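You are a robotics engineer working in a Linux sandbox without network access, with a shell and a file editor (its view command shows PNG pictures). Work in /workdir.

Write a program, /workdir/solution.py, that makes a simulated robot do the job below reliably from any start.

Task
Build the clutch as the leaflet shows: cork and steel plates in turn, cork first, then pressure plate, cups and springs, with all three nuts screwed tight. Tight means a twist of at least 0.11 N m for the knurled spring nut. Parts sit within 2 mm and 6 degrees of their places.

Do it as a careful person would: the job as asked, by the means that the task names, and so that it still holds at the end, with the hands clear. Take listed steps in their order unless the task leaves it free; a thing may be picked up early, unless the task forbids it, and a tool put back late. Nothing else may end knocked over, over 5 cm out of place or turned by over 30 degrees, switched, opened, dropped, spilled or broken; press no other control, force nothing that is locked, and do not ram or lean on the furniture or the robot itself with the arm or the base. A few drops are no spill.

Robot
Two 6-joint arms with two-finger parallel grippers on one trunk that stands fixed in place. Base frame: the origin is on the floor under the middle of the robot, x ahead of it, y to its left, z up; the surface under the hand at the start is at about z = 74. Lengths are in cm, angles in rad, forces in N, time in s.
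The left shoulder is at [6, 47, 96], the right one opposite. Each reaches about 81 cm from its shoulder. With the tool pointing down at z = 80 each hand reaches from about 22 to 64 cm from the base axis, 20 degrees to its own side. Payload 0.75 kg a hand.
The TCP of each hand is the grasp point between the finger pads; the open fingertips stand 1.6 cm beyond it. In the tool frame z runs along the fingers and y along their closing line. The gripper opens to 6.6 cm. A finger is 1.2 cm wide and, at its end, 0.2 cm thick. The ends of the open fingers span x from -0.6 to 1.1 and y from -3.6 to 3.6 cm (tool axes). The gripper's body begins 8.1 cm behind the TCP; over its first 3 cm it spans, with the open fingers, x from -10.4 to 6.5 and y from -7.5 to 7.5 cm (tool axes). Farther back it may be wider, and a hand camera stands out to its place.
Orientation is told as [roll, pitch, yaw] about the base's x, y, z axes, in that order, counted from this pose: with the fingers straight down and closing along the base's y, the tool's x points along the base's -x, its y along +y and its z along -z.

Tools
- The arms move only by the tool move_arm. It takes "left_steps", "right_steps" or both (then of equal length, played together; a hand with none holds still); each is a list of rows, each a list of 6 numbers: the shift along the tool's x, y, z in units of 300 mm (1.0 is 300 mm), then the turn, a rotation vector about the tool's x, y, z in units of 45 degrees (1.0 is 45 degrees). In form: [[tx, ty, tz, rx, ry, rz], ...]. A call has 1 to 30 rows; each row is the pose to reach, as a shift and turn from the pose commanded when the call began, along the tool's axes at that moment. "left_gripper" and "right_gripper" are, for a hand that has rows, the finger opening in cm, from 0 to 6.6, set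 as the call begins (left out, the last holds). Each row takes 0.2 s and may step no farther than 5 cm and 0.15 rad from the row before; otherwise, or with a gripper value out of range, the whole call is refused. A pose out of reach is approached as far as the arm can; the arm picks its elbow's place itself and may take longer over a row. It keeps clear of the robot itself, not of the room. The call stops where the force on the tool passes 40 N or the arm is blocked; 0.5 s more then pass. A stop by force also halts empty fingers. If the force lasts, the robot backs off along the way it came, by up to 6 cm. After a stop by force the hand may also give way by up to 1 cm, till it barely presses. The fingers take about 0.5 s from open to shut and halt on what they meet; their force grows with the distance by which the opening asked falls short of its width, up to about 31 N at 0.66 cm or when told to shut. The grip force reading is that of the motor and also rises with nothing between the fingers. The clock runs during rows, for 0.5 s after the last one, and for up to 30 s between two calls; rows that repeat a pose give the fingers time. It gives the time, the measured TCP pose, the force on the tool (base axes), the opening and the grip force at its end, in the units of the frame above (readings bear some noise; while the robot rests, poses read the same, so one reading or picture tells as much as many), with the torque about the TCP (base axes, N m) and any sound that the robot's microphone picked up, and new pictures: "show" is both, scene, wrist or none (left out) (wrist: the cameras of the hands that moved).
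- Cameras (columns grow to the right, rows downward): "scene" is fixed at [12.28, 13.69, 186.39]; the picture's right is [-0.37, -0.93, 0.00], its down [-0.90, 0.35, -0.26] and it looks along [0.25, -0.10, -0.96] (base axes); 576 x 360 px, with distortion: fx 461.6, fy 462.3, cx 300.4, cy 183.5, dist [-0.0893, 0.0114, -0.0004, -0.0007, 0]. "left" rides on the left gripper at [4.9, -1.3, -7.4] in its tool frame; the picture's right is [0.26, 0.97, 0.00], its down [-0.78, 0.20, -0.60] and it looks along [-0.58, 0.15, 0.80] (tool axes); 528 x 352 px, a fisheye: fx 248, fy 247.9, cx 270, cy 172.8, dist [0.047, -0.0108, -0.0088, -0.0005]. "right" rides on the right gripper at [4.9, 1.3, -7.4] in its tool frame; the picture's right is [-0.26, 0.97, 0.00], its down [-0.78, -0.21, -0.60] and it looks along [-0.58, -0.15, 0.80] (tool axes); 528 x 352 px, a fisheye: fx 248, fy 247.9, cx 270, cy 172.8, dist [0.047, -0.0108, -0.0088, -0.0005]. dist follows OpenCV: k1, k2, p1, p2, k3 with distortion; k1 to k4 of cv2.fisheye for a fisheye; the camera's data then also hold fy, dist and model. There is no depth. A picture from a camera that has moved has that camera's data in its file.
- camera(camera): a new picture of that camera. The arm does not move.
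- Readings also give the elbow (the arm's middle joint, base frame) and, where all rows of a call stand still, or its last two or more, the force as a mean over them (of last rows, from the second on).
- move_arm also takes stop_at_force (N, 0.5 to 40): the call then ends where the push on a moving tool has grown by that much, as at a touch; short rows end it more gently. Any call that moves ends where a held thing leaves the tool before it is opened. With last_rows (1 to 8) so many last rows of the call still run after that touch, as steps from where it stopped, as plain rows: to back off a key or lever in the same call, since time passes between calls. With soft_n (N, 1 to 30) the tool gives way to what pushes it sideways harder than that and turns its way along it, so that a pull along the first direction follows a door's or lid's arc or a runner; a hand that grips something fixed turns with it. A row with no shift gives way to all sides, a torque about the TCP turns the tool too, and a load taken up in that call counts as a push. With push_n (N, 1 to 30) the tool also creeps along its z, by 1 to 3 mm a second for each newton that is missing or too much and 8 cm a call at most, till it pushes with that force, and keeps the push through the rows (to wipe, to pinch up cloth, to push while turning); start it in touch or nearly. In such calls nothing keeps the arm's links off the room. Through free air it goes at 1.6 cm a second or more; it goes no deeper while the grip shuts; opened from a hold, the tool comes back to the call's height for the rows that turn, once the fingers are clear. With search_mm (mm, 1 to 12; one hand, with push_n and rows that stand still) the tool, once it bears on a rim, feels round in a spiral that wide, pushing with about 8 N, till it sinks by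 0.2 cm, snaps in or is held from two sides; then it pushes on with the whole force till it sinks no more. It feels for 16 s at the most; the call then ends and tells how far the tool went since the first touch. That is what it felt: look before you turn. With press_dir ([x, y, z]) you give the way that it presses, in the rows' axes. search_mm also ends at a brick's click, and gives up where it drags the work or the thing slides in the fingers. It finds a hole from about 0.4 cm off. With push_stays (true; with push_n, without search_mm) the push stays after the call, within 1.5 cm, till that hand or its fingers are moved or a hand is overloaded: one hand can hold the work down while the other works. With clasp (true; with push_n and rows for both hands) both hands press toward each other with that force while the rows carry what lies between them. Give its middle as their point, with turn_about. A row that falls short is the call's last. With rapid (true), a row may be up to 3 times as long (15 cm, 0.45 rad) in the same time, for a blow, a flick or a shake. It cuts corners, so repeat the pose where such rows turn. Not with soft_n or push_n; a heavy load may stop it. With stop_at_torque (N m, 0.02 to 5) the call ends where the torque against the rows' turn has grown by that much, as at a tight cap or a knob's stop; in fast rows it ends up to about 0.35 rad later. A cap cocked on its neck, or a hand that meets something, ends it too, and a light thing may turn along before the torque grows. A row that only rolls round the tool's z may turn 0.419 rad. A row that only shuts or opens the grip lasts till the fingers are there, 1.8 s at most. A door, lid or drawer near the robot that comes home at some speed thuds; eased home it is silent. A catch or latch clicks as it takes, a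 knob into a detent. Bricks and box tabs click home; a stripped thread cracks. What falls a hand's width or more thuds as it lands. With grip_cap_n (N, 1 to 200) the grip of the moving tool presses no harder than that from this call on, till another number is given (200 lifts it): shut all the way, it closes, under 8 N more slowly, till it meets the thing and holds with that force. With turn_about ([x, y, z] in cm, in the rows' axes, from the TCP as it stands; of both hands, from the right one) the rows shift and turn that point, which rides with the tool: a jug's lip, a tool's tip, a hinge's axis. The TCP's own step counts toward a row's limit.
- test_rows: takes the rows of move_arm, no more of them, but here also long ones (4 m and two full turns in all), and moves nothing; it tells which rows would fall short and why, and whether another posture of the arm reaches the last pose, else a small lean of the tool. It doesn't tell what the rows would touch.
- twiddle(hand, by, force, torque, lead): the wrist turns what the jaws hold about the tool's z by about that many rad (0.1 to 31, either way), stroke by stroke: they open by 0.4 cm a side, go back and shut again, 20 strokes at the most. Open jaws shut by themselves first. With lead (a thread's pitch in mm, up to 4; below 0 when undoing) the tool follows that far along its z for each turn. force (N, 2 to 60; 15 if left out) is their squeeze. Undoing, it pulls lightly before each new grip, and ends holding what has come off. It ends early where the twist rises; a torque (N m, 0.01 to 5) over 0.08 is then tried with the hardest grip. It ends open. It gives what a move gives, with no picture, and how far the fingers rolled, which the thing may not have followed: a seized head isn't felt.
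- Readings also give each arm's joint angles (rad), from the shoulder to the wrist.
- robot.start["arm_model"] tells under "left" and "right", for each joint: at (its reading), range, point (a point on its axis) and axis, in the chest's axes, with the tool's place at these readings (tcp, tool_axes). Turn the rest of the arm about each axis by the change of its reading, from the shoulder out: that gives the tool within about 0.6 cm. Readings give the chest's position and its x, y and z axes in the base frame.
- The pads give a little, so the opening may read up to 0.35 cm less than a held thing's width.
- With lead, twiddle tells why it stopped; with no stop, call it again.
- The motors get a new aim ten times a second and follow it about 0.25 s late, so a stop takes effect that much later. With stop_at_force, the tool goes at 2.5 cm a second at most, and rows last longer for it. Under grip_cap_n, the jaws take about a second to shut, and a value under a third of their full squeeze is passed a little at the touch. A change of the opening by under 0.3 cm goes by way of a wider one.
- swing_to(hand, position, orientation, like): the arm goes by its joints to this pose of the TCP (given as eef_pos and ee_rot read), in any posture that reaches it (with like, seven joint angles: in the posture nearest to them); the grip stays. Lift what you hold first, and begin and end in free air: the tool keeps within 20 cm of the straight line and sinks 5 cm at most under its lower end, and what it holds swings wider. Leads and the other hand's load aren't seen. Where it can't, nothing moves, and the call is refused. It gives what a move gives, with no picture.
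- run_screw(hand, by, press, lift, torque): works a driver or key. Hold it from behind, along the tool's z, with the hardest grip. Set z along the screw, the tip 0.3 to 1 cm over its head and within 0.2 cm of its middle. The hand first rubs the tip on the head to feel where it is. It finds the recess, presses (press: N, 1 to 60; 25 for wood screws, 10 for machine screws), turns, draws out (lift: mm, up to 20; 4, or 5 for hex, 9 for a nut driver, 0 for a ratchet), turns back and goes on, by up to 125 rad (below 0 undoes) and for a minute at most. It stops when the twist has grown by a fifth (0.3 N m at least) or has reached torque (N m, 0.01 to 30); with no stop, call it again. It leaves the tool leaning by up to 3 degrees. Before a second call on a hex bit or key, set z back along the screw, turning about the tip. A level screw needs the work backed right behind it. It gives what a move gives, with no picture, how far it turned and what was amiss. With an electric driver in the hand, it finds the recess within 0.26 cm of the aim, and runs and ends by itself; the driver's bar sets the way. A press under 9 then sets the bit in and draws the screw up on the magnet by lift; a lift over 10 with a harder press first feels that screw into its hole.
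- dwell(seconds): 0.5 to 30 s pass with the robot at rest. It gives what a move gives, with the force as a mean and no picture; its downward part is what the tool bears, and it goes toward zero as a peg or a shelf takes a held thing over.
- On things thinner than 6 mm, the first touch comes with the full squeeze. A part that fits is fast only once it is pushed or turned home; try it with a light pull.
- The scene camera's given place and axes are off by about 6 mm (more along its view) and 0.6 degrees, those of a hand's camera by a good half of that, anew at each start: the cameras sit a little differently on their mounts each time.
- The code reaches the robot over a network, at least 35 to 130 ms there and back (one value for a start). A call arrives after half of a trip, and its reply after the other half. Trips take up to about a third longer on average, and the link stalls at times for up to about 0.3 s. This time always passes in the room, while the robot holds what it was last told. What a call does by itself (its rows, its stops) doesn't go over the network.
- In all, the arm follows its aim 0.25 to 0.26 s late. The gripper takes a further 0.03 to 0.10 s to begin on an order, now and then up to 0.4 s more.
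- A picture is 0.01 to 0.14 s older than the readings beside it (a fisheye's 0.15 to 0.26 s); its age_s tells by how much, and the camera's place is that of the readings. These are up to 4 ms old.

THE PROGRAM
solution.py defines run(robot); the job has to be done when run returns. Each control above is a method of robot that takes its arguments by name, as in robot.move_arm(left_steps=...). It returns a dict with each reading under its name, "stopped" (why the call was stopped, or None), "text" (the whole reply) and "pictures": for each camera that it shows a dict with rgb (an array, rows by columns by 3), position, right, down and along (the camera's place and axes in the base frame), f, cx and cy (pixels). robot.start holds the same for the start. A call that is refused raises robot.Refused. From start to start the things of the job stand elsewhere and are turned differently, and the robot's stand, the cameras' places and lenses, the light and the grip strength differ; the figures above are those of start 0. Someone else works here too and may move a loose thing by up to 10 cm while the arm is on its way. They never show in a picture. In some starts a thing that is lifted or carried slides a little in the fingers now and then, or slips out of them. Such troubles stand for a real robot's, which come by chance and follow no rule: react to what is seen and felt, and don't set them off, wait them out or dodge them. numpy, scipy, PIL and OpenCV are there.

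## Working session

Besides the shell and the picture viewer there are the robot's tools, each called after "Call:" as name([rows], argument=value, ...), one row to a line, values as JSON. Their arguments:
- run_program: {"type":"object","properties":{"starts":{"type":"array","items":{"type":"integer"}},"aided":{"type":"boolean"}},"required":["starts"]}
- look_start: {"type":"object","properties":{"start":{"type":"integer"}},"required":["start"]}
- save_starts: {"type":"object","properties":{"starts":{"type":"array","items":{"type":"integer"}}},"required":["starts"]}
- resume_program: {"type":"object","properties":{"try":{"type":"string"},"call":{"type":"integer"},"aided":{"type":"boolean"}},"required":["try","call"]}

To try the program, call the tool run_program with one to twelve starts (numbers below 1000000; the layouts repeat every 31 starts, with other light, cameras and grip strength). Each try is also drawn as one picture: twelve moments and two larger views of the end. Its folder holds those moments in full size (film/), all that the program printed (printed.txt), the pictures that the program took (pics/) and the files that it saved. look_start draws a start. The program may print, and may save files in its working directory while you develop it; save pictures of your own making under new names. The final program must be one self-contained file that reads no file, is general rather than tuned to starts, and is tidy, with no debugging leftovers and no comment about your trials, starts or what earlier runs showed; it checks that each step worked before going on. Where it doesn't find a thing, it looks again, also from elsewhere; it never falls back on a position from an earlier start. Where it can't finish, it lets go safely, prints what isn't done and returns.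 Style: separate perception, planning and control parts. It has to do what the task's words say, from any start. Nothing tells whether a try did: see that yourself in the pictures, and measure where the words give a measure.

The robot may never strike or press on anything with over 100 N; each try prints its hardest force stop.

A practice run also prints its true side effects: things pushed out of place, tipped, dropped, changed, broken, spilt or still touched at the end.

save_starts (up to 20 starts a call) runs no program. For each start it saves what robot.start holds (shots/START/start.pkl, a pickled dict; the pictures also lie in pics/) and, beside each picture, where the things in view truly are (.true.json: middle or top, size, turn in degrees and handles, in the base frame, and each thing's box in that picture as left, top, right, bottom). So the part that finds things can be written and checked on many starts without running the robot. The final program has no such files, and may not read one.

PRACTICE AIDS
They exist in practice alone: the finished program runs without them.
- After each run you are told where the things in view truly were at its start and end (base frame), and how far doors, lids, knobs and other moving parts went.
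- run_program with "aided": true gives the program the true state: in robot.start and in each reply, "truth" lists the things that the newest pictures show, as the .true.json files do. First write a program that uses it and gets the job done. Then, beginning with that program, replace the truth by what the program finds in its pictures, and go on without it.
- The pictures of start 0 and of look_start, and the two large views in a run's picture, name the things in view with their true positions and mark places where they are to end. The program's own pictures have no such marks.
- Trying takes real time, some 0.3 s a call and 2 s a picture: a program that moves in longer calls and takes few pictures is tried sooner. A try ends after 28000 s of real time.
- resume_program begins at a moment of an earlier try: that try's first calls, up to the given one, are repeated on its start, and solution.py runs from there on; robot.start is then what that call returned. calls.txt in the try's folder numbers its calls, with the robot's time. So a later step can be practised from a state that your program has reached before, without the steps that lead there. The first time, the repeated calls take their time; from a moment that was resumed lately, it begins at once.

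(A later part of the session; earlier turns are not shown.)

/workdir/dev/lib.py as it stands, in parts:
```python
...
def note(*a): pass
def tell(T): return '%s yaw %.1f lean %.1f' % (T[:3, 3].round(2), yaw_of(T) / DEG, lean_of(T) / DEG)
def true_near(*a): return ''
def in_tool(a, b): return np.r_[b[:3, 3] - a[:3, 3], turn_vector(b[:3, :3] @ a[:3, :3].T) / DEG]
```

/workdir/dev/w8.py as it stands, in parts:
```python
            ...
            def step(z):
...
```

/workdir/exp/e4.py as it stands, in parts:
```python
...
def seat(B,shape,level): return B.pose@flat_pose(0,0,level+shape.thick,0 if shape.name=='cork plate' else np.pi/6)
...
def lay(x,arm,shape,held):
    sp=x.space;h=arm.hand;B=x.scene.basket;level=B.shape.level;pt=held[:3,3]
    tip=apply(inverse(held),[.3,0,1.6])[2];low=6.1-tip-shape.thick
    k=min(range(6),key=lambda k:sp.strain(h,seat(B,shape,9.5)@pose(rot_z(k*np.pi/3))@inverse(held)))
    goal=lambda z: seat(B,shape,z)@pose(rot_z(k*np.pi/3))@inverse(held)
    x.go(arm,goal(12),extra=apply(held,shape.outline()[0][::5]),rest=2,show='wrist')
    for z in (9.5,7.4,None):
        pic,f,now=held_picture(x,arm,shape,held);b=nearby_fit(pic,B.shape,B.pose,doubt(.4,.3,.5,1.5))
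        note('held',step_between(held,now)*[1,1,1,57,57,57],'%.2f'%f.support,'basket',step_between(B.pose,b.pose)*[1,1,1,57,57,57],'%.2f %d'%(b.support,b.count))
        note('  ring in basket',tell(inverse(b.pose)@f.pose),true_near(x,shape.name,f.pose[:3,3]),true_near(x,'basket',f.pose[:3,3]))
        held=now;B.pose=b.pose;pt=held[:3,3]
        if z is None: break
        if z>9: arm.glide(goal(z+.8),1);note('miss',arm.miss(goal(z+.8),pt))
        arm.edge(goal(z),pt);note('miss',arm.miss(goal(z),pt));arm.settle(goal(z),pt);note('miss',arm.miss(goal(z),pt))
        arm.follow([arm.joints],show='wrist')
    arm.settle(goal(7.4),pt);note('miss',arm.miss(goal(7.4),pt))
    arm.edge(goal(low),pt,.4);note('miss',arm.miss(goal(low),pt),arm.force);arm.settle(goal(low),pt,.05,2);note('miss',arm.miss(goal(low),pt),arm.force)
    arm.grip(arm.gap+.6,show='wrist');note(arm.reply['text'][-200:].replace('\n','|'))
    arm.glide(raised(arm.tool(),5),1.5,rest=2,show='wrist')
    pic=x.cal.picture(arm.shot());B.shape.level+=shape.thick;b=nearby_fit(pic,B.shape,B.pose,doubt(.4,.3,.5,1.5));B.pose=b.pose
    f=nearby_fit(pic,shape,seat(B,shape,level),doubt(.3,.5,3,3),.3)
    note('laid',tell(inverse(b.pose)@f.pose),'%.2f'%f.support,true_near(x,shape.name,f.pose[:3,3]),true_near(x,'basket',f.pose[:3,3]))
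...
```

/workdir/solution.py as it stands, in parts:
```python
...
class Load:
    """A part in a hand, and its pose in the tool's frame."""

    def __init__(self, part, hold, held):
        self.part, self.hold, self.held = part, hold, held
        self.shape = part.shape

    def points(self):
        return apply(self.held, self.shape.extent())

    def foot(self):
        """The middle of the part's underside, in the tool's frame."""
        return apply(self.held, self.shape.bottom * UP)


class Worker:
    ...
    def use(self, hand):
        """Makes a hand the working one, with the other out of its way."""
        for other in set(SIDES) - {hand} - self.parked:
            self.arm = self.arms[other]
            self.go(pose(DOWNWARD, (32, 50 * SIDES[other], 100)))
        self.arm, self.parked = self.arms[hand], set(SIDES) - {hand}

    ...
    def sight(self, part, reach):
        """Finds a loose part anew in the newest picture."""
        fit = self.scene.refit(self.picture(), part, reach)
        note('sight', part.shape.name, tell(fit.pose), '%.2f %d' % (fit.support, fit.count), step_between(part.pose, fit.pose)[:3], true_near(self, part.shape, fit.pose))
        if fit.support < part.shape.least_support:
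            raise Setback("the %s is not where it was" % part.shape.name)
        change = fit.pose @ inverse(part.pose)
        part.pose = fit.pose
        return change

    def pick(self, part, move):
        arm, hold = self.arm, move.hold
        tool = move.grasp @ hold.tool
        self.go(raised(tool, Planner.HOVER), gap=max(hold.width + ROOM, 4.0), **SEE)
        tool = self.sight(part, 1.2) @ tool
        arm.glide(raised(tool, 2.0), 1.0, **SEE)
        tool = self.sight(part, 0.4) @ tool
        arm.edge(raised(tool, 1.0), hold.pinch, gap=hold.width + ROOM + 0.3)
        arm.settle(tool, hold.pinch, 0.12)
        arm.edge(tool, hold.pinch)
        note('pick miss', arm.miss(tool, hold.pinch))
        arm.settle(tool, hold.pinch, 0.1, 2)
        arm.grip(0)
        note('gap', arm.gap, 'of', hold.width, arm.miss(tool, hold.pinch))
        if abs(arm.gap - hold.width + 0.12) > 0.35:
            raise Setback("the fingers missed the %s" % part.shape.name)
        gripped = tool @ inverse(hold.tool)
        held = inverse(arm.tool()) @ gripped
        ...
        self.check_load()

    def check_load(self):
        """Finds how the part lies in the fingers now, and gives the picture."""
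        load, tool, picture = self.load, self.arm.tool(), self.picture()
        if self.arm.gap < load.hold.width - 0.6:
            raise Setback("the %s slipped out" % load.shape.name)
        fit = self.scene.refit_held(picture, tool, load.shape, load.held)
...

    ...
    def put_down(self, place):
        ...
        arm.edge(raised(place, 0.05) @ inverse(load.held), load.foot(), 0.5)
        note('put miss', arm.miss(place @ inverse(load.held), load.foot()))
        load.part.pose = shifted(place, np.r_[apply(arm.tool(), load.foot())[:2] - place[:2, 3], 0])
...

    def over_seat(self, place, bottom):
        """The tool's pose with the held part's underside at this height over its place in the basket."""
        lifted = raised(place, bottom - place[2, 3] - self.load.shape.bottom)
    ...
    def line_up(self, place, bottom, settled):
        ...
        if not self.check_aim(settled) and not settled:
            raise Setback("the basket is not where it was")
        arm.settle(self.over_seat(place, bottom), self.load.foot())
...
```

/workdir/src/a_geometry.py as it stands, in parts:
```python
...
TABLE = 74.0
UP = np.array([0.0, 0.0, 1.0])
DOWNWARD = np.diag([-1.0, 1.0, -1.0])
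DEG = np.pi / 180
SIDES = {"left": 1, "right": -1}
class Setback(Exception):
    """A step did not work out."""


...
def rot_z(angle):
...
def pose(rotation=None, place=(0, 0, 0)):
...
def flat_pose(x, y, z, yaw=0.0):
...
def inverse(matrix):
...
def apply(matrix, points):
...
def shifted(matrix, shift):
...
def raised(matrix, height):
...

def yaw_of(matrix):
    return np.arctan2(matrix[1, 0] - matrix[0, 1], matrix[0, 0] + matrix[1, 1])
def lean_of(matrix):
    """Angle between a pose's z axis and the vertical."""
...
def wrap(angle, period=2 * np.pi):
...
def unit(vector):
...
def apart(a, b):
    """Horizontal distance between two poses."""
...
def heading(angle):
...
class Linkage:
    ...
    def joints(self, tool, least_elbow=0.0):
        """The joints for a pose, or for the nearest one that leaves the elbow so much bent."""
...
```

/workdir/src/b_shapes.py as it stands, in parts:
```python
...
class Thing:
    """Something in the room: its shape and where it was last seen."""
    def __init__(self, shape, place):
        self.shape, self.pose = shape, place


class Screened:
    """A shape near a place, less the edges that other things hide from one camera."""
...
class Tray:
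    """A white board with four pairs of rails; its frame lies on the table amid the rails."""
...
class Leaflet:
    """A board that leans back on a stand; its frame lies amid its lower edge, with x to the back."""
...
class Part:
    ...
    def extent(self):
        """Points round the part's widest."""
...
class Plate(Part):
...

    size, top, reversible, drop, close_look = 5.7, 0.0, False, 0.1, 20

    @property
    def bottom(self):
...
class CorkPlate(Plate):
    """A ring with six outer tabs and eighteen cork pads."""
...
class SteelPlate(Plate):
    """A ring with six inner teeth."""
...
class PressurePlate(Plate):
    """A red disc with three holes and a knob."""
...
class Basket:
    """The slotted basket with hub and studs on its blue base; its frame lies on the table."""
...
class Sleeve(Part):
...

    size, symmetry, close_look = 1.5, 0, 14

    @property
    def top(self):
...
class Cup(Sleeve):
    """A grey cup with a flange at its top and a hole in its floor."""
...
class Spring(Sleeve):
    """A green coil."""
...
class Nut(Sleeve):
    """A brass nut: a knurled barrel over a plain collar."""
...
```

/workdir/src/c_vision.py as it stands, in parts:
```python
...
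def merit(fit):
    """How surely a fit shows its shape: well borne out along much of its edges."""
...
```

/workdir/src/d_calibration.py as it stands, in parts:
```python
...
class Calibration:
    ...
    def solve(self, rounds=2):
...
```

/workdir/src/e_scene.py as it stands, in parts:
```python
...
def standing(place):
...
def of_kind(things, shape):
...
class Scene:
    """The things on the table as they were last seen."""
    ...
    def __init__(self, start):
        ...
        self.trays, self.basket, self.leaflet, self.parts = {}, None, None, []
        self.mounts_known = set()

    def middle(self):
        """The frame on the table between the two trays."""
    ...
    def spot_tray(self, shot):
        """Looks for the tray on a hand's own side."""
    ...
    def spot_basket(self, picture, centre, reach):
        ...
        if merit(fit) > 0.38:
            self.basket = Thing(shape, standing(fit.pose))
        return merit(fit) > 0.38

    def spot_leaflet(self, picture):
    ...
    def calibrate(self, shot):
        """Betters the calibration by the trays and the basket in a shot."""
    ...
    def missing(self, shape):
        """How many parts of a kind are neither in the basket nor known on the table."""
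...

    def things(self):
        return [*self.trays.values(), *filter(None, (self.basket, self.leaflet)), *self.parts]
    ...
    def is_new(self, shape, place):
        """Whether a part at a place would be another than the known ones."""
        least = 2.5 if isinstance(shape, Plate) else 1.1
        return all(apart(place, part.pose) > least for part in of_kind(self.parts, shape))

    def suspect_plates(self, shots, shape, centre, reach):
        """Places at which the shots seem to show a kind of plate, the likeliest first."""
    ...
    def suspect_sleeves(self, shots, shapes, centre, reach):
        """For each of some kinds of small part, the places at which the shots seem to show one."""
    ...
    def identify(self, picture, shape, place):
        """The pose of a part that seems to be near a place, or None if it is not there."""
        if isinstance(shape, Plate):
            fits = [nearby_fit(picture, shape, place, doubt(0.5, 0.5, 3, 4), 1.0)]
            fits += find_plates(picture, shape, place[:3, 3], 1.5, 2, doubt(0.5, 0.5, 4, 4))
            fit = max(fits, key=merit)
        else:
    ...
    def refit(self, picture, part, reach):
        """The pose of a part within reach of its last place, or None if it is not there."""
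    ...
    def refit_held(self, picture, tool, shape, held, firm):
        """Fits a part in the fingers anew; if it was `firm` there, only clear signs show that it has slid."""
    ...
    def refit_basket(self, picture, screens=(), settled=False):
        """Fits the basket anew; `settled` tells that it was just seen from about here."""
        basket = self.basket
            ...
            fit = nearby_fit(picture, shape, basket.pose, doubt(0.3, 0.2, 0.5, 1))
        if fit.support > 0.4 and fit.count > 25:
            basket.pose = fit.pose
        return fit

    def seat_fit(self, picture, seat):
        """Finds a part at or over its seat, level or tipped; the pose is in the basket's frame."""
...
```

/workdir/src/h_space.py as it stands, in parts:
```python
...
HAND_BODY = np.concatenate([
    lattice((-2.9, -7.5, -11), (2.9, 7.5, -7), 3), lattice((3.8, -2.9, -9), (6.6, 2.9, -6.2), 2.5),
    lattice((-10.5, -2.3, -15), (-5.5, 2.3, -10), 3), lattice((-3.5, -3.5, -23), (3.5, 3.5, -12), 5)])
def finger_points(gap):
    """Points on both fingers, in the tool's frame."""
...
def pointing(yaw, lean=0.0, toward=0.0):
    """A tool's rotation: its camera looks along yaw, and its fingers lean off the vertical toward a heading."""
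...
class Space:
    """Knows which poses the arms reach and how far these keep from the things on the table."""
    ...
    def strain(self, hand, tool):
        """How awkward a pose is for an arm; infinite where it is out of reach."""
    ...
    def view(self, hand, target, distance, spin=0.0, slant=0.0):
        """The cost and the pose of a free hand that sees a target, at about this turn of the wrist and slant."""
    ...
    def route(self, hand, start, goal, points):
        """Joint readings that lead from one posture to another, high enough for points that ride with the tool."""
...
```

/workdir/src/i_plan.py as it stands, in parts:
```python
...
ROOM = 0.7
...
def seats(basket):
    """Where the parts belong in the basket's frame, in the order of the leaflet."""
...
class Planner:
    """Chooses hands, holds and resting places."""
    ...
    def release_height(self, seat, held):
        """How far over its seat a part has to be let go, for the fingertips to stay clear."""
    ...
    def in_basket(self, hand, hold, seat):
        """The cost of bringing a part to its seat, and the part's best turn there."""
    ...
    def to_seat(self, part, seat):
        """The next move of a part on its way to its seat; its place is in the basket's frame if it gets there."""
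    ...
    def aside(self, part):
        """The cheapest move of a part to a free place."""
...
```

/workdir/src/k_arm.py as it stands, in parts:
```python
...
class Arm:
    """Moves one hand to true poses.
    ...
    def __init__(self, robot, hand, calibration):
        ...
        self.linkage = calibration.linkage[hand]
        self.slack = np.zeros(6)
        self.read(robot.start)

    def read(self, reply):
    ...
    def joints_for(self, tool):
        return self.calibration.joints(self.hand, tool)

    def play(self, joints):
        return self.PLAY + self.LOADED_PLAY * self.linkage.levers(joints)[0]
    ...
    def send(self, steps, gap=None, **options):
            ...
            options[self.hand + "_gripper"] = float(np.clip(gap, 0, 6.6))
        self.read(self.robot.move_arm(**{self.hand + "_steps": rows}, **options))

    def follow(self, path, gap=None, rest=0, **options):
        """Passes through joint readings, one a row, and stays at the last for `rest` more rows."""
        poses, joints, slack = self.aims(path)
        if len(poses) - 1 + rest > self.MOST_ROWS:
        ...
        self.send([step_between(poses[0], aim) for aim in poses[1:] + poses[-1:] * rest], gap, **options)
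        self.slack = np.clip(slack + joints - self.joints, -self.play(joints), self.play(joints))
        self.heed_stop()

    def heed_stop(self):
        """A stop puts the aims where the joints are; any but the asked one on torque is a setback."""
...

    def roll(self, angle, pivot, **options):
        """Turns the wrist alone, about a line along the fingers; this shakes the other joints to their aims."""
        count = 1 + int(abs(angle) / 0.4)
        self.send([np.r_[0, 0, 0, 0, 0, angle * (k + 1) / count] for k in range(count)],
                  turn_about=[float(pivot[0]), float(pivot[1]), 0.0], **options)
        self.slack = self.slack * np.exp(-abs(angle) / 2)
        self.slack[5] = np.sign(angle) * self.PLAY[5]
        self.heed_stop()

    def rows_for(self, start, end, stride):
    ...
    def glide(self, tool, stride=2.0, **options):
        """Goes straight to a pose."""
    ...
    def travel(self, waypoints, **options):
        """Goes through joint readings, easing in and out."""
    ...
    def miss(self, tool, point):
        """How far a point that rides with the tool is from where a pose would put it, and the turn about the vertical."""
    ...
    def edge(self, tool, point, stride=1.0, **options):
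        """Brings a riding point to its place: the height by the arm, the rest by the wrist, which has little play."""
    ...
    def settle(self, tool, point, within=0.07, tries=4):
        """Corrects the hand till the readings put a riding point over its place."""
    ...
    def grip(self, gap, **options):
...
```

```bash
cd /workdir && cat > src/l_work.py <<'EOF'
# --------------------------------------------------------------------------
# Control: looking, picking up and putting down
# --------------------------------------------------------------------------

SEE = {"rest": 2, "show": "wrist"}


class Load:
    """A part in a hand, and its pose in the tool's frame."""

    def __init__(self, part, hold, held):
        self.part, self.hold, self.held = part, hold, held
        self.shape = part.shape

    def points(self):
        return apply(self.held, self.shape.extent())

    def foot(self):
        """The middle of the part's underside, in the tool's frame."""
        return apply(self.held, self.shape.bottom * UP)

    def true_hold(self):
        return self.hold._replace(tool=inverse(self.held))


class Worker:
    """Handles the loose parts, with one arm at a time."""

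    def __init__(self, robot):
        self.scene = Scene(robot.start)
        self.space = Space(self.scene)
        self.planner = Planner(self.scene, self.space)
        self.arms = {hand: Arm(robot, hand, self.scene.calibration) for hand in SIDES}
        self.arm, self.load = self.arms["left"], None
        self.parked = set()

    def park(self, hand):
        if hand not in self.parked:
            self.arm = self.arms[hand]
            self.go(pose(DOWNWARD, (32, 50 * SIDES[hand], 100)))
            self.parked.add(hand)

    def use(self, hand):
        """Makes a hand the working one, with the other out of its way."""
        for other in set(SIDES) - {hand}:
            self.park(other)
        self.arm = self.arms[hand]
        self.parked.discard(hand)

    def go(self, tool, **options):
        arm = self.arm
        points = [HAND_BODY, finger_points(max(arm.gap, options.get("gap") or 0))[::3]]
        points += [self.load.points()] if self.load else []
        arm.travel(self.space.route(arm.hand, arm.joints, arm.joints_for(tool), np.concatenate(points)), **options)

    def rise(self, height=Planner.HOVER):
        self.arm.glide(raised(self.arm.tool(), height), 1.5, **SEE)

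    def picture(self):
        return self.scene.calibration.picture(self.arm.shot())

    def look(self, target, distance, spin=0.0, slant=0.0, hands=SIDES):
        """Takes a picture of a point with the hand that sees it best; gives None if none does."""
        views = []
        for hand in hands:
            cost, tool = self.space.view(hand, np.asarray(target, float), distance, spin, slant)
            views.append((cost + 0.25 * (hand != self.arm.hand), hand, tool))
        _, hand, tool = min(views, key=first)
        if tool is None:
            return None
        self.use(hand)
        self.go(tool, gap=6.6, **SEE)
        return self.picture()

    def sight(self, part, reach):
        """Finds a loose part anew in the newest picture, and gives the change of its pose."""
        place = self.scene.refit(self.picture(), part, reach)
        if place is None:
            self.scene.lose(part)
            raise Setback("the %s is not where it was" % part.shape.name)
        change, part.pose = place @ inverse(part.pose), place
        return change

    def pick(self, part, move):
        self.use(move.hand)
        arm, hold = self.arm, move.hold
        tool = move.grasp @ hold.tool
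        self.go(raised(tool, Planner.HOVER), gap=max(hold.width + ROOM, 4.0), **SEE)
        tool = self.sight(part, 1.2) @ tool
        arm.glide(raised(tool, 2.0), 1.0, **SEE)
        tool = self.sight(part, 0.4) @ tool
        arm.edge(raised(tool, 1.0), hold.pinch, gap=hold.width + ROOM + 0.3)
        arm.settle(tool, hold.pinch, 0.12)
        arm.edge(tool, hold.pinch)
        note('pick miss', arm.miss(tool, hold.pinch))
        if arm.miss(tool, hold.pinch)[2] < -0.2:
            arm.edge(tool, hold.pinch)
        arm.settle(tool, hold.pinch, 0.1, 2)
        arm.grip(0)
        note('gap', arm.gap, 'of', hold.width, arm.miss(tool, hold.pinch))
        if abs(arm.gap - hold.width + 0.12) > 0.35:
            arm.grip(max(arm.gap, hold.width) + ROOM)
            self.scene.lose(part)
            raise Setback("the fingers missed the %s" % part.shape.name)
        held = inverse(arm.tool()) @ tool @ inverse(hold.tool)
        held[1, 3] -= apply(held, apply(hold.tool, hold.pinch))[1]
        self.load = Load(part, hold, held)
        self.scene.parts.remove(part)
        self.rise()
        self.check_load(firm=False)

    def check_load(self, firm=True):
        """Finds how the part lies in the fingers now, and gives the picture."""
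        load, tool, picture = self.load, self.arm.tool(), self.picture()
        if not self.arm.holds():
            raise Setback("the %s slipped out" % load.shape.name)
        fit = self.scene.refit_held(picture, tool, load.shape, load.held, firm)
        note('held', in_tool(load.held, inverse(tool) @ fit.pose), '%.2f %d gap %.2f' % (fit.support, fit.count, self.arm.gap), tell(fit.pose), true_near(load.shape, fit.pose))
        load.held, load.part.pose = inverse(tool) @ fit.pose, fit.pose
        return picture

    def let_go(self):
        self.arm.grip(max(self.arm.gap, self.load.hold.width) + 0.5)
        self.load = None

    def put_down(self, place):
        """Sets the held part down; `place` is its pose there."""
        arm, load = self.arm, self.load
        self.go(raised(place, Planner.HOVER) @ inverse(load.held), **SEE)
        self.check_load()
        arm.glide(raised(place, 1.2) @ inverse(load.held), 1.2)
        tool = raised(place, 0.05) @ inverse(load.held)
        arm.edge(tool, load.foot(), 0.5)
        note('put miss', arm.miss(tool, load.foot()))
        if arm.miss(tool, load.foot())[2] < -0.2:
            arm.edge(tool, load.foot(), 0.5)
        load.part.pose = shifted(place, -arm.miss(tool, load.foot())[:3] * (1, 1, 0))
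        self.scene.parts.append(load.part)
        self.let_go()
        self.rise()
        self.sight(load.part, 0.8)

    def withdraw(self):
        """Takes the hand up and away from a step that failed; what it still holds is set down."""
        arm, load = self.arm, self.load
        if load and not arm.holds():
            self.scene.leads.append(Thing(load.shape, arm.tool() @ load.held))
            self.load = None
        if arm.tool()[2, 3] < TABLE + 14:
            self.rise()
        if self.load:
            self.put_down(self.planner.resting_place(arm.hand, load.true_hold(), load.part))


EOF
git mv 2>/dev/null; mv src/m_survey.py src/l2_survey.py 2>/dev/null; mv src/l2_survey.py src/m_survey.py
cat > src/m_survey.py <<'EOF'
# --------------------------------------------------------------------------
# Control: looking the table over
# --------------------------------------------------------------------------

class Surveyor:
    """Finds the things on the table."""

    # Targets ahead of the table's middle and toward the hand's own side, distances, and turns of the wrist.
    TRAY_VIEWS = [(0, 29, 36, 0.0), (-12, 38, 30, -0.7), (0, 29, 28, -1.6), (0, 29, 28, 1.6)]
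    TABLE_VIEWS = [(12, 42, 28, 0.7), (15, 22, 28, 0.0), (14, 4, 28, -0.5), (0, 10, 28, 0.0),
                   (-13, 2, 28, 0.5), (-15, 20, 28, 0.0)]
    EDGE_VIEWS = [(x, y, 22, spin) for x, spin in ((-17, 0.9), (17, -0.9)) for y in (42, 28, 14, 2)[::-x // 17]]

    def __init__(self, worker):
        self.worker, self.scene = worker, worker.scene

    def views(self, hand, views, offset=(0, 0)):
        """Looks at places on the table one after the other, and yields the shots."""
        side = SIDES[hand]
        for x, y, distance, spin in views:
            target = apply(self.scene.middle(), (x + offset[0], side * (y + offset[1]), 1))
            if self.worker.look(target, distance, side * spin, hands=[hand]):
                yield self.worker.arm.shot()

    def find_tray(self, hand):
        if self.scene.spot_tray(self.worker.arms[hand].shot()):
            return
        for x, y in itertools.product((42, 52), (0, -14, 14)):
            if self.worker.look((x, 10 + 32 * SIDES[hand] + y, TABLE), 38, hands=[hand]):
                if self.scene.spot_tray(self.worker.arm.shot()):
                    return
        raise Setback("the %s tray was not found" % hand)

    def find_basket(self):
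        for offset, hand in itertools.product(((0, 0), (-8, 0), (4, 8)), SIDES):
            for _ in self.views(hand, [(0, 0, 34, 0.0)], offset):
                if self.scene.spot_basket(self.worker.picture(), self.scene.middle()[:3, 3], 18):
                    return
        raise Setback("the basket was not found")

    def find_leaflet(self):
        for x, hand in itertools.product((-12, -18), SIDES):
            tool = self.scene.middle() @ pose(pointing(0, 15 * DEG), (x, 10 * SIDES[hand], 28))
            if np.isfinite(self.worker.space.strain(hand, tool)):
                self.worker.use(hand)
                self.worker.go(tool, **SEE)
                if self.scene.spot_leaflet(self.worker.picture()):
                    return

    def survey(self):
        """Calibrates both arms while they look the table over, and gives their shots."""
        scene, shots = self.scene, []
        for hand in SIDES:
            self.find_tray(hand)
        scene.leaflet = Thing(Leaflet(), scene.middle() @ flat_pose(15, 0, 0))
        for hand in SIDES:
            for views in (self.TRAY_VIEWS, self.TABLE_VIEWS):
                for shot in self.views(hand, views):
                    scene.calibrate(shot)
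                    shots.append(shot)
                if not scene.basket:
                    self.find_basket()
                    self.find_leaflet()
        scene.calibration.solve(3)
        return shots

    def take_stock(self):
        """Finds the furniture of the job, and as many of the parts as lie in plain view."""
        scene, shots = self.scene, self.survey()
        for shape, hand in ((PressurePlate(), "right"), (SteelPlate(), "right"), (CorkPlate(), "left")):
            own = [shot for shot in shots if shot.hand == hand][:len(self.TRAY_VIEWS)]
            self.check(shape, scene.suspect_plates(own, shape, scene.trays[hand].pose[:3, 3], 14)[:5])
        shapes = [Cup(), Nut(), Spring()]
        for shape, suspects in zip(shapes, scene.suspect_sleeves(shots, shapes, scene.middle()[:3, 3], 54)):
            self.check(shape, suspects)

    def check(self, shape, suspects):
        """Takes a close look at places that seem to show a part, as long as one of its kind is missing."""
        scene, is_plate = self.scene, isinstance(shape, Plate)
        for score, place in suspects:
            if scene.missing(shape) <= 0 or not scene.is_new(shape, place):
                continue
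            note('suspect', shape.name, '%.2f' % score, tell(place))
            if not (is_plate and score > 0.55):
                picture = self.worker.look(place[:3, 3], shape.close_look, slant=0 if is_plate else 0.45)
                place = scene.identify(picture, shape, place) if picture else None
            if place is not None and scene.is_new(shape, place):
                scene.parts.append(Thing(shape, place))

    def check_shots(self, shots, shape, centre, reach, most):
        """Follows up what some shots seem to show of a kind of part; tells whether one more was found."""
        scene, before = self.scene, self.scene.missing(shape)
        if shots:
            self.check(shape, (scene.suspect_plates(shots, shape, centre, reach) if isinstance(shape, Plate)
                               else scene.suspect_sleeves(shots, [shape], centre, reach)[0])[:most])
        return scene.missing(shape) < before

    def follow_lead(self, lead):
        """Looks for a part round the place where it was last seen."""
        shots, centre = [], np.array([*lead.pose[:2, 3], TABLE + Tray.top])
        for spin, distance in ((0, 26), (1.4, 26), (-1.4, 32)):
            if self.worker.look(centre, distance, spin, 0.25):
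                shots.append(self.worker.arm.shot())
                if self.check_shots(shots, lead.shape, centre, distance - 11, 1 + len(shots)):
                    return True
        return False

    def follow_leads(self):
        while self.scene.leads:
            self.follow_lead(self.scene.leads.pop())

    def search(self, shape):
        """Looks the whole table over for a kind of part, from new places each time."""
        for offset, views in (((0, 0), self.EDGE_VIEWS), ((2, -3), self.TRAY_VIEWS + self.TABLE_VIEWS),
                              ((-3, 5), self.EDGE_VIEWS + self.TRAY_VIEWS)):
            for hand in SIDES:
                centre = apply(self.scene.middle(), (0, 24 * SIDES[hand], 0))
                if self.check_shots(list(self.views(hand, views, offset)), shape, centre, 32, 5):
                    return True
        return False


EOF
cat > src/n_fit.py <<'EOF'
# --------------------------------------------------------------------------
# Control: putting a part into the basket
# --------------------------------------------------------------------------

class Fitter:
    """Brings the held part to its seat, by what the hand's camera sees of the part and the basket."""

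    DITHER = [(0, 0), (0, 0), (0.12, 0), (-0.12, 0), (0, 0.12), (0, -0.12)]

    def __init__(self, worker):
        self.worker, self.scene, self.planner = worker, worker.scene, worker.planner

    def over_seat(self, place, bottom):
        """The tool's pose with the held part's underside at this height over its place in the basket."""
        load = self.worker.load
        return self.scene.basket.pose @ raised(place, bottom - place[2, 3] - load.shape.bottom) @ inverse(load.held)

    def check_aim(self, settled):
        load = self.worker.load
        seen = self.scene.refit_basket(self.worker.check_load(), [load.part], settled)
        note('  in basket', tell(inverse(self.scene.basket.pose) @ load.part.pose))
        return seen

    def line_up(self, place, bottom, settled):
        """Takes the held part to a height, and centres it there."""
        arm, load = self.worker.arm, self.worker.load
        arm.edge(self.over_seat(place, bottom), load.foot())
        arm.settle(self.over_seat(place, bottom), load.foot(), 0.1)
        arm.follow([arm.joints], show="wrist")
        if not self.check_aim(settled) and not settled:
            self.scene.basket_lost = True
            raise Setback("the basket is not where it was")
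        arm.settle(self.over_seat(place, bottom), load.foot())
        note('lined', arm.miss(self.over_seat(place, bottom), load.foot()))

    def bring(self, seat):
        """Brings the held part to just over the studs, and gives the pose in which it is to go down."""
        worker = self.worker
        place = self.planner.in_basket(worker.arm.hand, worker.load.true_hold(), seat)[1]
        if place is None:
            raise Setback("the %s does not fit in as it is held" % seat.shape.name)
        worker.go(self.over_seat(place, 12.0), **SEE)
        self.check_aim(False)
        worker.arm.glide(self.over_seat(place, 10.2), 1.0)
        self.line_up(place, Basket.stud_top + 0.6, False)
        return place

    def lower(self, place, bottom):
        """Lowers the held part to a height; tells whether it got there."""
        arm, foot, tool = self.worker.arm, self.worker.load.foot(), self.over_seat(place, bottom)
        arm.edge(tool, foot, 0.5)
        note('lowered', arm.miss(tool, foot))
        if -0.7 < arm.miss(tool, foot)[2] < -0.3:
            arm.edge(tool, foot, 0.5)
            note('lowered', arm.miss(tool, foot))
        if arm.miss(tool, foot)[2] < -0.3:
            arm.heed_block()
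        return arm.miss(tool, foot)[2] >= -0.3

    def work_down(self, place, above, bottom, settled):
        """Lowers the held part past an edge; where it catches, it is lifted and tried a little to the side."""
        for count, shift in enumerate(self.DITHER):
            aim = shifted(place, (*shift, 0))
            if count:
                self.line_up(aim, above, settled)
            if self.lower(aim, bottom):
                return
        raise Setback("the %s does not go down" % self.worker.load.shape.name)

    def insert(self, seat):
        worker, shape = self.worker, seat.shape
        place, above = self.bring(seat), Basket.wall_top + 0.45
        if isinstance(shape, Sleeve):
            self.work_down(place, Basket.stud_top + 0.6, above + 0.2, False)
        self.line_up(place, above, True)
        drop = self.planner.release_height(seat._replace(pose=place), worker.load.held)
        self.work_down(place, above, place[2, 3] + shape.bottom + drop, True)
        load = worker.load
        worker.let_go()
        if isinstance(shape, SteelPlate):
            outward = unit(worker.arm.tool()[:3, :3] @ (-load.held[:3, 3] * (0, 1, 0)))
            worker.arm.edge(shifted(worker.arm.tool(), 0.4 * outward), load.hold.pinch, rest=1)
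        worker.rise()

    def hang_of(self, seat, picture):
        """How far the highest side of a part stands over its seat, and the part's pose; None if it is not seen."""
        scene = self.scene
        scene.refit_basket(picture, [Thing(seat.shape, scene.basket.pose @ seat.pose)])
        fit = scene.seat_fit(picture, seat)
        hang = fit.pose[2, 3] - seat.pose[2, 3] + 0.75 * seat.shape.size * np.sin(lean_of(fit.pose))
        note('LAID', seat.shape.name, 'hang %.2f' % hang, tell(fit.pose), 'want', tell(seat.pose), '%.2f %d' % (fit.support, fit.count), true_near(seat.shape, scene.basket.pose @ fit.pose), true_near(Basket, scene.basket.pose))
        return (hang, fit.pose) if merit(fit) > seat.shape.seated_merit else (None, None)

    def ease_in(self, seat, place):
        """Sets the shut fingers on the highest side of a part that hangs, and draws it to and fro."""
        worker, frame = self.worker, self.scene.basket.pose
        bearing = np.arctan2(-place[1, 2], -place[0, 2])
        point = place[:3, 3] + seat.shape.touch_radius * (heading(bearing) + np.tan(lean_of(place)) * UP)
        point[2] += 0 if isinstance(seat.shape, Plate) else seat.shape.top
        hand, tool = self.planner.touch(point)
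        worker.use(hand)
        worker.go(raised(tool, Planner.HOVER), gap=0, **SEE)
        self.scene.refit_basket(worker.picture(), [Thing(seat.shape, frame @ place)])
        arm, tool = worker.arm, self.scene.basket.pose @ inverse(frame) @ tool
        arm.glide(raised(tool, 1.5), 1.0)
        arm.edge(raised(tool, 0.7), TIP)
        arm.settle(tool, TIP, 0.12)
        outward, along = frame[:3, :3] @ heading(bearing), frame[:3, :3] @ heading(bearing + np.pi / 2)
        arm.rub(raised(tool, -0.5), [0.3 * outward, 0.3 * outward + 0.35 * along, 0.3 * outward - 0.35 * along,
                                     -0.2 * outward, 0.2 * outward])
        note('eased', arm.miss(tool, TIP))
        worker.rise()

    def check_seat(self, seat):
        """Makes sure that a part which was let go sits in its seat, and helps it in if it hangs."""
        worker, frame = self.worker, self.scene.basket.pose
        picture = worker.picture()
        for spin in (0, 1.3, -1.3, 0, 1.3, -1.3):
            hang, place = self.hang_of(seat, picture) if picture else (None, None)
            if hang is not None and hang < seat.shape.most_hang:
                return
            picture = worker.look(apply(frame, seat.pose[:3, 3]), seat.shape.close_look, spin, 0.35)
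            hang, place = self.hang_of(seat, picture) if picture else (None, None)
            if hang is not None and hang < seat.shape.most_hang:
                return
            if hang is not None:
                self.ease_in(seat, place)
            picture = worker.picture() if hang is not None else None
        raise Impasse("the %s does not sit in its place" % seat.shape.name)


EOF
cat > src/o_nut.py <<'EOF'
# --------------------------------------------------------------------------
# Control: screwing a nut on
# --------------------------------------------------------------------------

class NutRunner:
    """Starts a nut on its stud, runs it down by long rolls of the wrist and pulls it tight."""

    OPEN = 2.6
    CAUGHT, SNUG, TIGHT = 0.07, 0.1, 0.125
    PULL, AFTER_PULL = 0.9, 0.4
    FEWEST_TURNS, MOST_TURNS = 4.5, 13

    def __init__(self, fitter):
        self.fitter, self.worker, self.scene, self.planner = fitter, fitter.worker, fitter.scene, fitter.planner

    def felt(self):
        """Whether the last move was stopped by the twist."""
        return bool(self.worker.arm.reply["stopped"])

    def start(self, seat):
        """Sets the held nut on its stud; the thread has caught once the nut does not turn backward."""
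        fitter, worker, arm = self.fitter, self.worker, self.worker.arm
        place = fitter.bring(seat)
        for count, shift in enumerate(fitter.DITHER):
            aim, foot = shifted(place, (*shift, 0)), worker.load.foot()
            if count:
                arm.glide(fitter.over_seat(aim, Basket.stud_top + 1.2), 0.7)
                fitter.line_up(aim, Basket.stud_top + 0.6, False)
            arm.edge(fitter.over_seat(aim, Basket.stud_top - 0.6), foot, 0.3)
            note('nut down', arm.miss(fitter.over_seat(aim, Basket.stud_top - 0.3), foot), arm.torque)
            arm.heed_block()
            pivot, before = worker.load.hold.pinch, arm.joints[5]
            arm.roll(-0.5, pivot, 0.1, stop_at_torque=self.CAUGHT)
            caught = self.felt()
            note('nut back', caught, '%.2f' % (arm.joints[5] - before), arm.miss(fitter.over_seat(aim, Basket.stud_top - 0.3), foot), arm.torque)
            arm.grip(0)
            arm.roll(before - arm.joints[5] + 0.5 * caught, pivot, 0.13)
            if caught:
                worker.let_go()
                return worker.rise(3.0)
        raise Setback("the nut's thread did not catch")

    def take_hold(self, seat, sweep, angle):
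        """Shuts the fingers on the nut, with the wrist rolled by an angle from the middle of its stroke."""
        worker, arm = self.worker, self.worker.arm

        def goal():
            return rolled(self.planner.nut_grip(arm.hand, seat, sweep), NUT_PINCH, angle)

        if np.linalg.norm(arm.miss(goal(), NUT_PINCH)[:3]) > 1.2:
            worker.go(raised(goal(), 3.0), gap=self.OPEN, **SEE)
        else:
            arm.grip(self.OPEN)
            arm.roll(arm.joints_for(goal())[5] - arm.joints[5], NUT_PINCH, show="wrist")
        note('  back', arm.miss(goal(), NUT_PINCH), true_near(Nut, self.scene.basket.pose @ seat.pose), true_near(Basket, self.scene.basket.pose))
        if not self.scene.refit_basket(worker.picture()) and arm.miss(goal(), NUT_PINCH)[2] < -1.2:
            self.scene.basket_lost = True
            raise Setback("the basket is not where it was")
        tool = goal()
        if arm.miss(tool, NUT_PINCH)[2] < -2:
            arm.glide(raised(tool, 1.8), 1.0)
            arm.settle(tool, NUT_PINCH, 0.15, 2)
        elif arm.tool()[:3, 2] @ tool[:3, 2] < np.cos(2.5 * DEG):
            arm.glide(tool, 1.0)
        for _ in range(2):
            if abs(arm.miss(tool, NUT_PINCH)[2]) > 0.25:
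                arm.edge(tool, NUT_PINCH, 0.5)
        arm.settle(tool, NUT_PINCH, 0.12, 2)
        arm.grip(0)
        note('  hold', arm.miss(tool, NUT_PINCH), 'gap', arm.gap, 'lean %.0f' % (180 - lean_of(tool) / DEG))
        if not 1.1 < arm.gap < 1.95:
            raise Setback("the fingers missed the nut on its stud")

    def spin(self, seat):
        """One long stroke; gives its angle, and whether the nut grew stiff."""
        arm = self.worker.arm
        half = self.planner.nut_stroke(arm.hand, seat)
        self.take_hold(seat, 0.0, -half)
        before = arm.joints[5]
        arm.roll(2 * half, NUT_PINCH, stop_at_torque=self.SNUG)
        note('spin %.2f of %.2f' % (arm.joints[5] - before, 2 * half), self.felt(), arm.torque, arm.gap)
        return arm.joints[5] - before, self.felt()

    def pull(self, seat):
        """One short stroke truly about the stud; tells whether the nut was tight."""
        arm, half = self.worker.arm, (self.PULL + self.AFTER_PULL) / 2
        self.take_hold(seat, -half, 0.0)
        before = yaw_of(arm.tool() @ pose(DOWNWARD))
        arm.swivel(self.PULL, NUT_PINCH, stop_at_torque=self.TIGHT)
        tight = self.felt()
        note('pull %.2f' % wrap(before - yaw_of(arm.tool() @ pose(DOWNWARD))), tight, arm.torque, arm.gap)
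        if tight:
            arm.swivel(self.AFTER_PULL, NUT_PINCH)
            note('after', arm.torque, arm.gap)
        return tight

    def leave(self):
        self.worker.arm.grip(self.OPEN)
        self.worker.rise()

    def tighten(self, seat, progress):
        """Turns a started nut till it is tight twice running; `progress` counts the turns by stud."""
        self.worker.use(self.planner.nut_hand(seat))
        stiff, tight = False, 0
        try:
            while tight < 2 or progress[seat.stud] < self.FEWEST_TURNS:
                if progress[seat.stud] > self.MOST_TURNS:
                    raise Impasse("a nut was not felt to be tight")
                if stiff:
                    stiff = self.pull(seat)
                    tight, angle = (tight + 1) * stiff, self.PULL
                else:
                    angle, stiff = self.spin(seat)
                progress[seat.stud] += angle / (2 * np.pi)
                note('turns %.2f' % progress[seat.stud])
        finally:
            self.leave()
        note('NUT DONE', true_near(Nut, self.scene.basket.pose @ seat.pose), true_near(Basket, self.scene.basket.pose))


EOF
cat > src/p_job.py <<'EOF'
# --------------------------------------------------------------------------
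# The job
# --------------------------------------------------------------------------

class Job:
    """Fills the seats of the basket one after the other, trying again after a setback."""

    MOST_TRIES, MOST_MOVES = 7, 6

    def __init__(self, robot):
        self.worker = Worker(robot)
        self.scene, self.planner = self.worker.scene, self.worker.planner
        self.surveyor, self.fitter = Surveyor(self.worker), Fitter(self.worker)
        self.runner = NutRunner(self.fitter)
        self.open_seats = seats(Basket())
        self.turns, self.loose_nuts, self.shifted = [0.0] * 3, 0, []

    def persist(self, step, *arguments):
        """Does a step; after a setback the hand is cleared and what has moved is found again."""
        reason = None
        for _ in range(self.MOST_TRIES):
            try:
                if reason:
                    self.recover()
                return step(*arguments)
            except Setback as setback:
                note('SETBACK', setback)
                print("Setback:", setback)
                reason = str(setback)
        raise Impasse(reason)

    def recover(self):
        self.worker.withdraw()
        if self.scene.basket_lost:
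            self.surveyor.find_basket()
        self.surveyor.follow_leads()

    def clear_away(self, plate):
        """Moves a plate off what it covers."""
        move, place = self.planner.aside(plate), plate.pose
        note('ASIDE', plate.shape.name, '%.2f' % move.cost, move.hand)
        if move.hand is None:
            raise Impasse("there is no room for the %s" % plate.shape.name)
        self.worker.pick(plate, move)
        self.shifted.append(plate)
        if self.scene.missing(SteelPlate) > 0:
            self.scene.leads.append(Thing(SteelPlate(), place))
        self.worker.put_down(move.place)
        self.surveyor.follow_leads()

    def free_parts(self, shape):
        """Parts of a kind that can be taken; if there are none, one is uncovered or searched for."""
        scene = self.scene
        for _ in range(4):
            known = of_kind(scene.parts, shape)
            free = [part for part in known if not scene.lying_on(part)]
            if free:
                return free
            lids = scene.lying_on(known[0]) if known else [
                lid for lid in of_kind(scene.parts, PressurePlate)
                if isinstance(shape, SteelPlate) and lid not in self.shifted]
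            if lids:
                self.clear_away(lids[0])
            elif not self.surveyor.search(shape):
                break
        raise Impasse("no %s was found" % shape.name)

    def fetch(self, seat):
        """Gets a part into a hand that can bring it to the seat, setting it down on the way if need be."""
        for _ in range(self.MOST_MOVES):
            plans = [(self.planner.to_seat(part, seat), part) for part in self.free_parts(seat.shape)]
            plan, part = min(plans, key=lambda option: option[0].cost + 2 * option[1].mishaps)
            note('MOVE', part.shape.name, '%.2f' % plan.cost, plan.move.hand, plan.move.hold and round(plan.move.hold.lean / DEG), plan.last, tell(part.pose))
            if plan.move.hand is None:
                raise Impasse("the %s cannot be taken from where it lies" % part.shape.name)
            part.mishaps += 1
            self.worker.pick(part, plan.move)
            if plan.last:
                return
            self.worker.put_down(plan.move.place)
            part.mishaps -= 1
        raise Setback("the %s did not get to its seat" % seat.shape.name)

    def mount(self, seat):
        self.fetch(seat)
        if isinstance(seat.shape, Nut):
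            self.runner.start(seat)
        else:
            self.fitter.insert(seat)

    def fill(self, seat):
        self.persist(self.mount, seat)
        if not isinstance(seat.shape, Nut):
            self.persist(self.fitter.check_seat, seat)
        self.scene.basket.shape.mounted.append(Thing(seat.shape, seat.pose))
        self.open_seats.pop(0)
        if isinstance(seat.shape, Nut):
            try:
                self.persist(self.runner.tighten, seat, self.turns)
            except Impasse as impasse:
                note('IMPASSE', impasse)
                print("Setback:", impasse)
                self.loose_nuts += 1

    def build(self):
        self.persist(self.surveyor.take_stock)
        while self.open_seats:
            self.fill(self.open_seats[0])

    def finish(self):
        """Leaves both hands empty and clear, and tells what is not done."""
        worker = self.worker
        for _ in range(3):
            try:
                if worker.load:
                    worker.withdraw()
                for hand in sorted(SIDES, key=lambda hand: hand != worker.arm.hand):
                    worker.park(hand)
                break
            except (Setback, Impasse) as trouble:
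                print("Setback:", trouble)
        if self.open_seats:
            print("Not put in:", ", ".join(seat.shape.name for seat in self.open_seats))
        if self.loose_nuts:
            print("Not felt to be tight: %d of the nuts" % self.loose_nuts)
        if not self.open_seats and not self.loose_nuts:
            print("The clutch is built, and all three nuts are tight.")


def run(robot):
    job = Job(robot)
    try:
        job.build()
    except Impasse as impasse:
        print("Cannot go on:", impasse)
    job.finish()
EOF
python3 - <<'EOF'
import re
def sub(path, old, new, count=1):
    s=open(path).read(); assert old in s, (path, old); open(path,'w').write(s.replace(old,new,count))
A='/workdir/src/a_geometry.py'
sub(A,'''    """A step did not work out."""
''','''    """A step did not work out, and can be tried again."""


class Impasse(Exception):
    """The job cannot go on."""
''')
sub(A,'''def yaw_of(matrix):''','''def rolled(tool, pivot, angle):
    """A pose turned about a line along its z through a point of its own frame."""
    return tool @ pose(rot_z(angle), pivot - rot_z(angle) @ pivot)


def swivelled(tool, pivot, angle):
    """A pose turned clockwise about the vertical through a point of its own frame."""
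    centre = apply(tool, pivot)
    return pose(rot_z(-angle), centre - rot_z(-angle) @ centre) @ tool


def yaw_of(matrix):''')
B='/workdir/src/b_shapes.py'
sub(B,'''        self.shape, self.pose = shape, place


class Screened''','''        self.shape, self.pose, self.mishaps = shape, place, 0


class Screened''')
sub(B,'''    size, top, reversible, drop, close_look = 5.7, 0.0, False, 0.1, 20
''','''    size, top, reversible, drop, close_look = 5.7, 0.0, False, 0.1, 20
    seated_merit, most_hang, touch_radius = 0.25, 0.35, 4.3
''')
sub(B,'''    size, symmetry, close_look = 1.5, 0, 14
''','''    size, symmetry, close_look = 1.5, 0, 14
    seated_merit, most_hang, touch_radius = 0.1, 0.7, 0.9
''')
K='/workdir/src/k_arm.py'
sub(K,'''        self.slack = np.zeros(6)
        self.read(robot.start)''','''        self.slack, self.lag = np.zeros(6), np.zeros(6)
        self.read(robot.start)''')
sub(K,'''        return self.calibration.joints(self.hand, tool)

''','''        return self.calibration.joints(self.hand, tool, 0.15)

    def holds(self):
        """Whether something keeps the shut fingers apart."""
        return self.gap > 0.5

''')
sub(K,'''        self.read(self.robot.move_arm(**{self.hand + "_steps": rows}, **options))
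''','''        try:
            self.read(self.robot.move_arm(**{self.hand + "_steps": rows}, **options))
        except self.robot.Refused as refusal:
            raise Setback("a move was refused: %s" % refusal) from refusal
''')
sub(K,'''        self.slack = np.clip(slack + joints - self.joints, -self.play(joints), self.play(joints))
        self.heed_stop()
''','''        self.lag = slack + joints - self.joints
        self.slack = np.clip(self.lag, -self.play(joints), self.play(joints))
        self.heed_stop()

    def heed_block(self):
        """Notes that the last move fell short because the hand met something."""
        self.slack = self.lag
''')
sub(K,'''    def roll(self, angle, pivot, **options):''','''    def roll(self, angle, pivot, stride=0.4, **options):''')
sub(K,'''        count = 1 + int(abs(angle) / 0.4)
''','''        count = 1 + int(abs(angle) / stride)
''')
sub(K,'''        self.slack = self.slack * np.exp(-abs(angle) / 2)
        self.slack[5] = np.sign(angle) * self.PLAY[5]
        self.heed_stop()
''','''        self.slack = self.slack * np.exp(-(angle / 3) ** 2)
        self.slack[5] = np.sign(angle) * self.PLAY[5]
        self.heed_stop()

    def swivel(self, angle, pivot, **options):
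        """Turns the hand slowly clockwise about the vertical through a riding point."""
        shares = np.linspace(0, 1, 2 + int(abs(angle) / 0.07))[1:]
        self.follow([self.joints_for(swivelled(self.tool(), pivot, share * angle)) for share in shares], **options)

    def rub(self, tool, shifts):
        """Presses toward a pose that lies within something, and moves about there."""
        path = [self.joints_for(shifted(tool, shift)) for shift in [np.zeros(3)] + shifts]
        self.follow(np.repeat(path, 2, axis=0))
        self.heed_block()
''')
E='/workdir/src/e_scene.py'
sub(E,'''        self.mounts_known = set()
''','''        self.leads, self.basket_lost, self.mounts_known = [], False, set()
''')
sub(E,'''            self.basket = Thing(shape, standing(fit.pose))
''','''            self.basket, self.basket_lost = Thing(shape, standing(fit.pose)), False
''')
sub(E,'''    def things(self):''','''    def lose(self, part):
        """Keeps only a lead to a part that is not as it was thought to be."""
        self.parts.remove(part)
        self.leads.append(part)

    def lying_on(self, part):
        """The known parts that lie on a plate."""
        return [other for other in self.parts if isinstance(part.shape, Plate) and other is not part
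                and apart(other.pose, part.pose) < 4.1 + other.shape.size
                and other.pose[2, 3] + other.shape.bottom > part.pose[2, 3] - 0.5 * part.shape.thick - 0.1
                and other.pose[2, 3] > part.pose[2, 3]]

    def things(self):''')
sub(E,'''        least = 2.5 if isinstance(shape, Plate) else 1.1
        return all(apart(place, part.pose) > least for part in of_kind(self.parts, shape))
''','''        if isinstance(shape, Plate):
            return all(apart(place, other.pose) > 2.5 for other in of_kind(self.parts, shape) + [self.basket])
        return all(apart(place, other.pose) > 1.1 for other in self.parts if isinstance(other.shape, Sleeve))
''')
sub(E,'''        if fit.support > 0.4 and fit.count > 25:
            basket.pose = fit.pose
        return fit
''','''        note('  basket', '%.2f %d' % (fit.support, fit.count), tell(fit.pose), true_near(Basket, fit.pose))
        if fit.support > 0.36 and fit.count > 25:
            basket.pose = fit.pose
        return basket.pose is fit.pose
''')
sub(E,'''        """Fits the basket anew; `settled` tells that it was just seen from about here."""''','''        """Fits the basket anew, and tells whether it is there; if `settled` it was just seen from about here."""''')
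EOF
```

```text
(no output)
```

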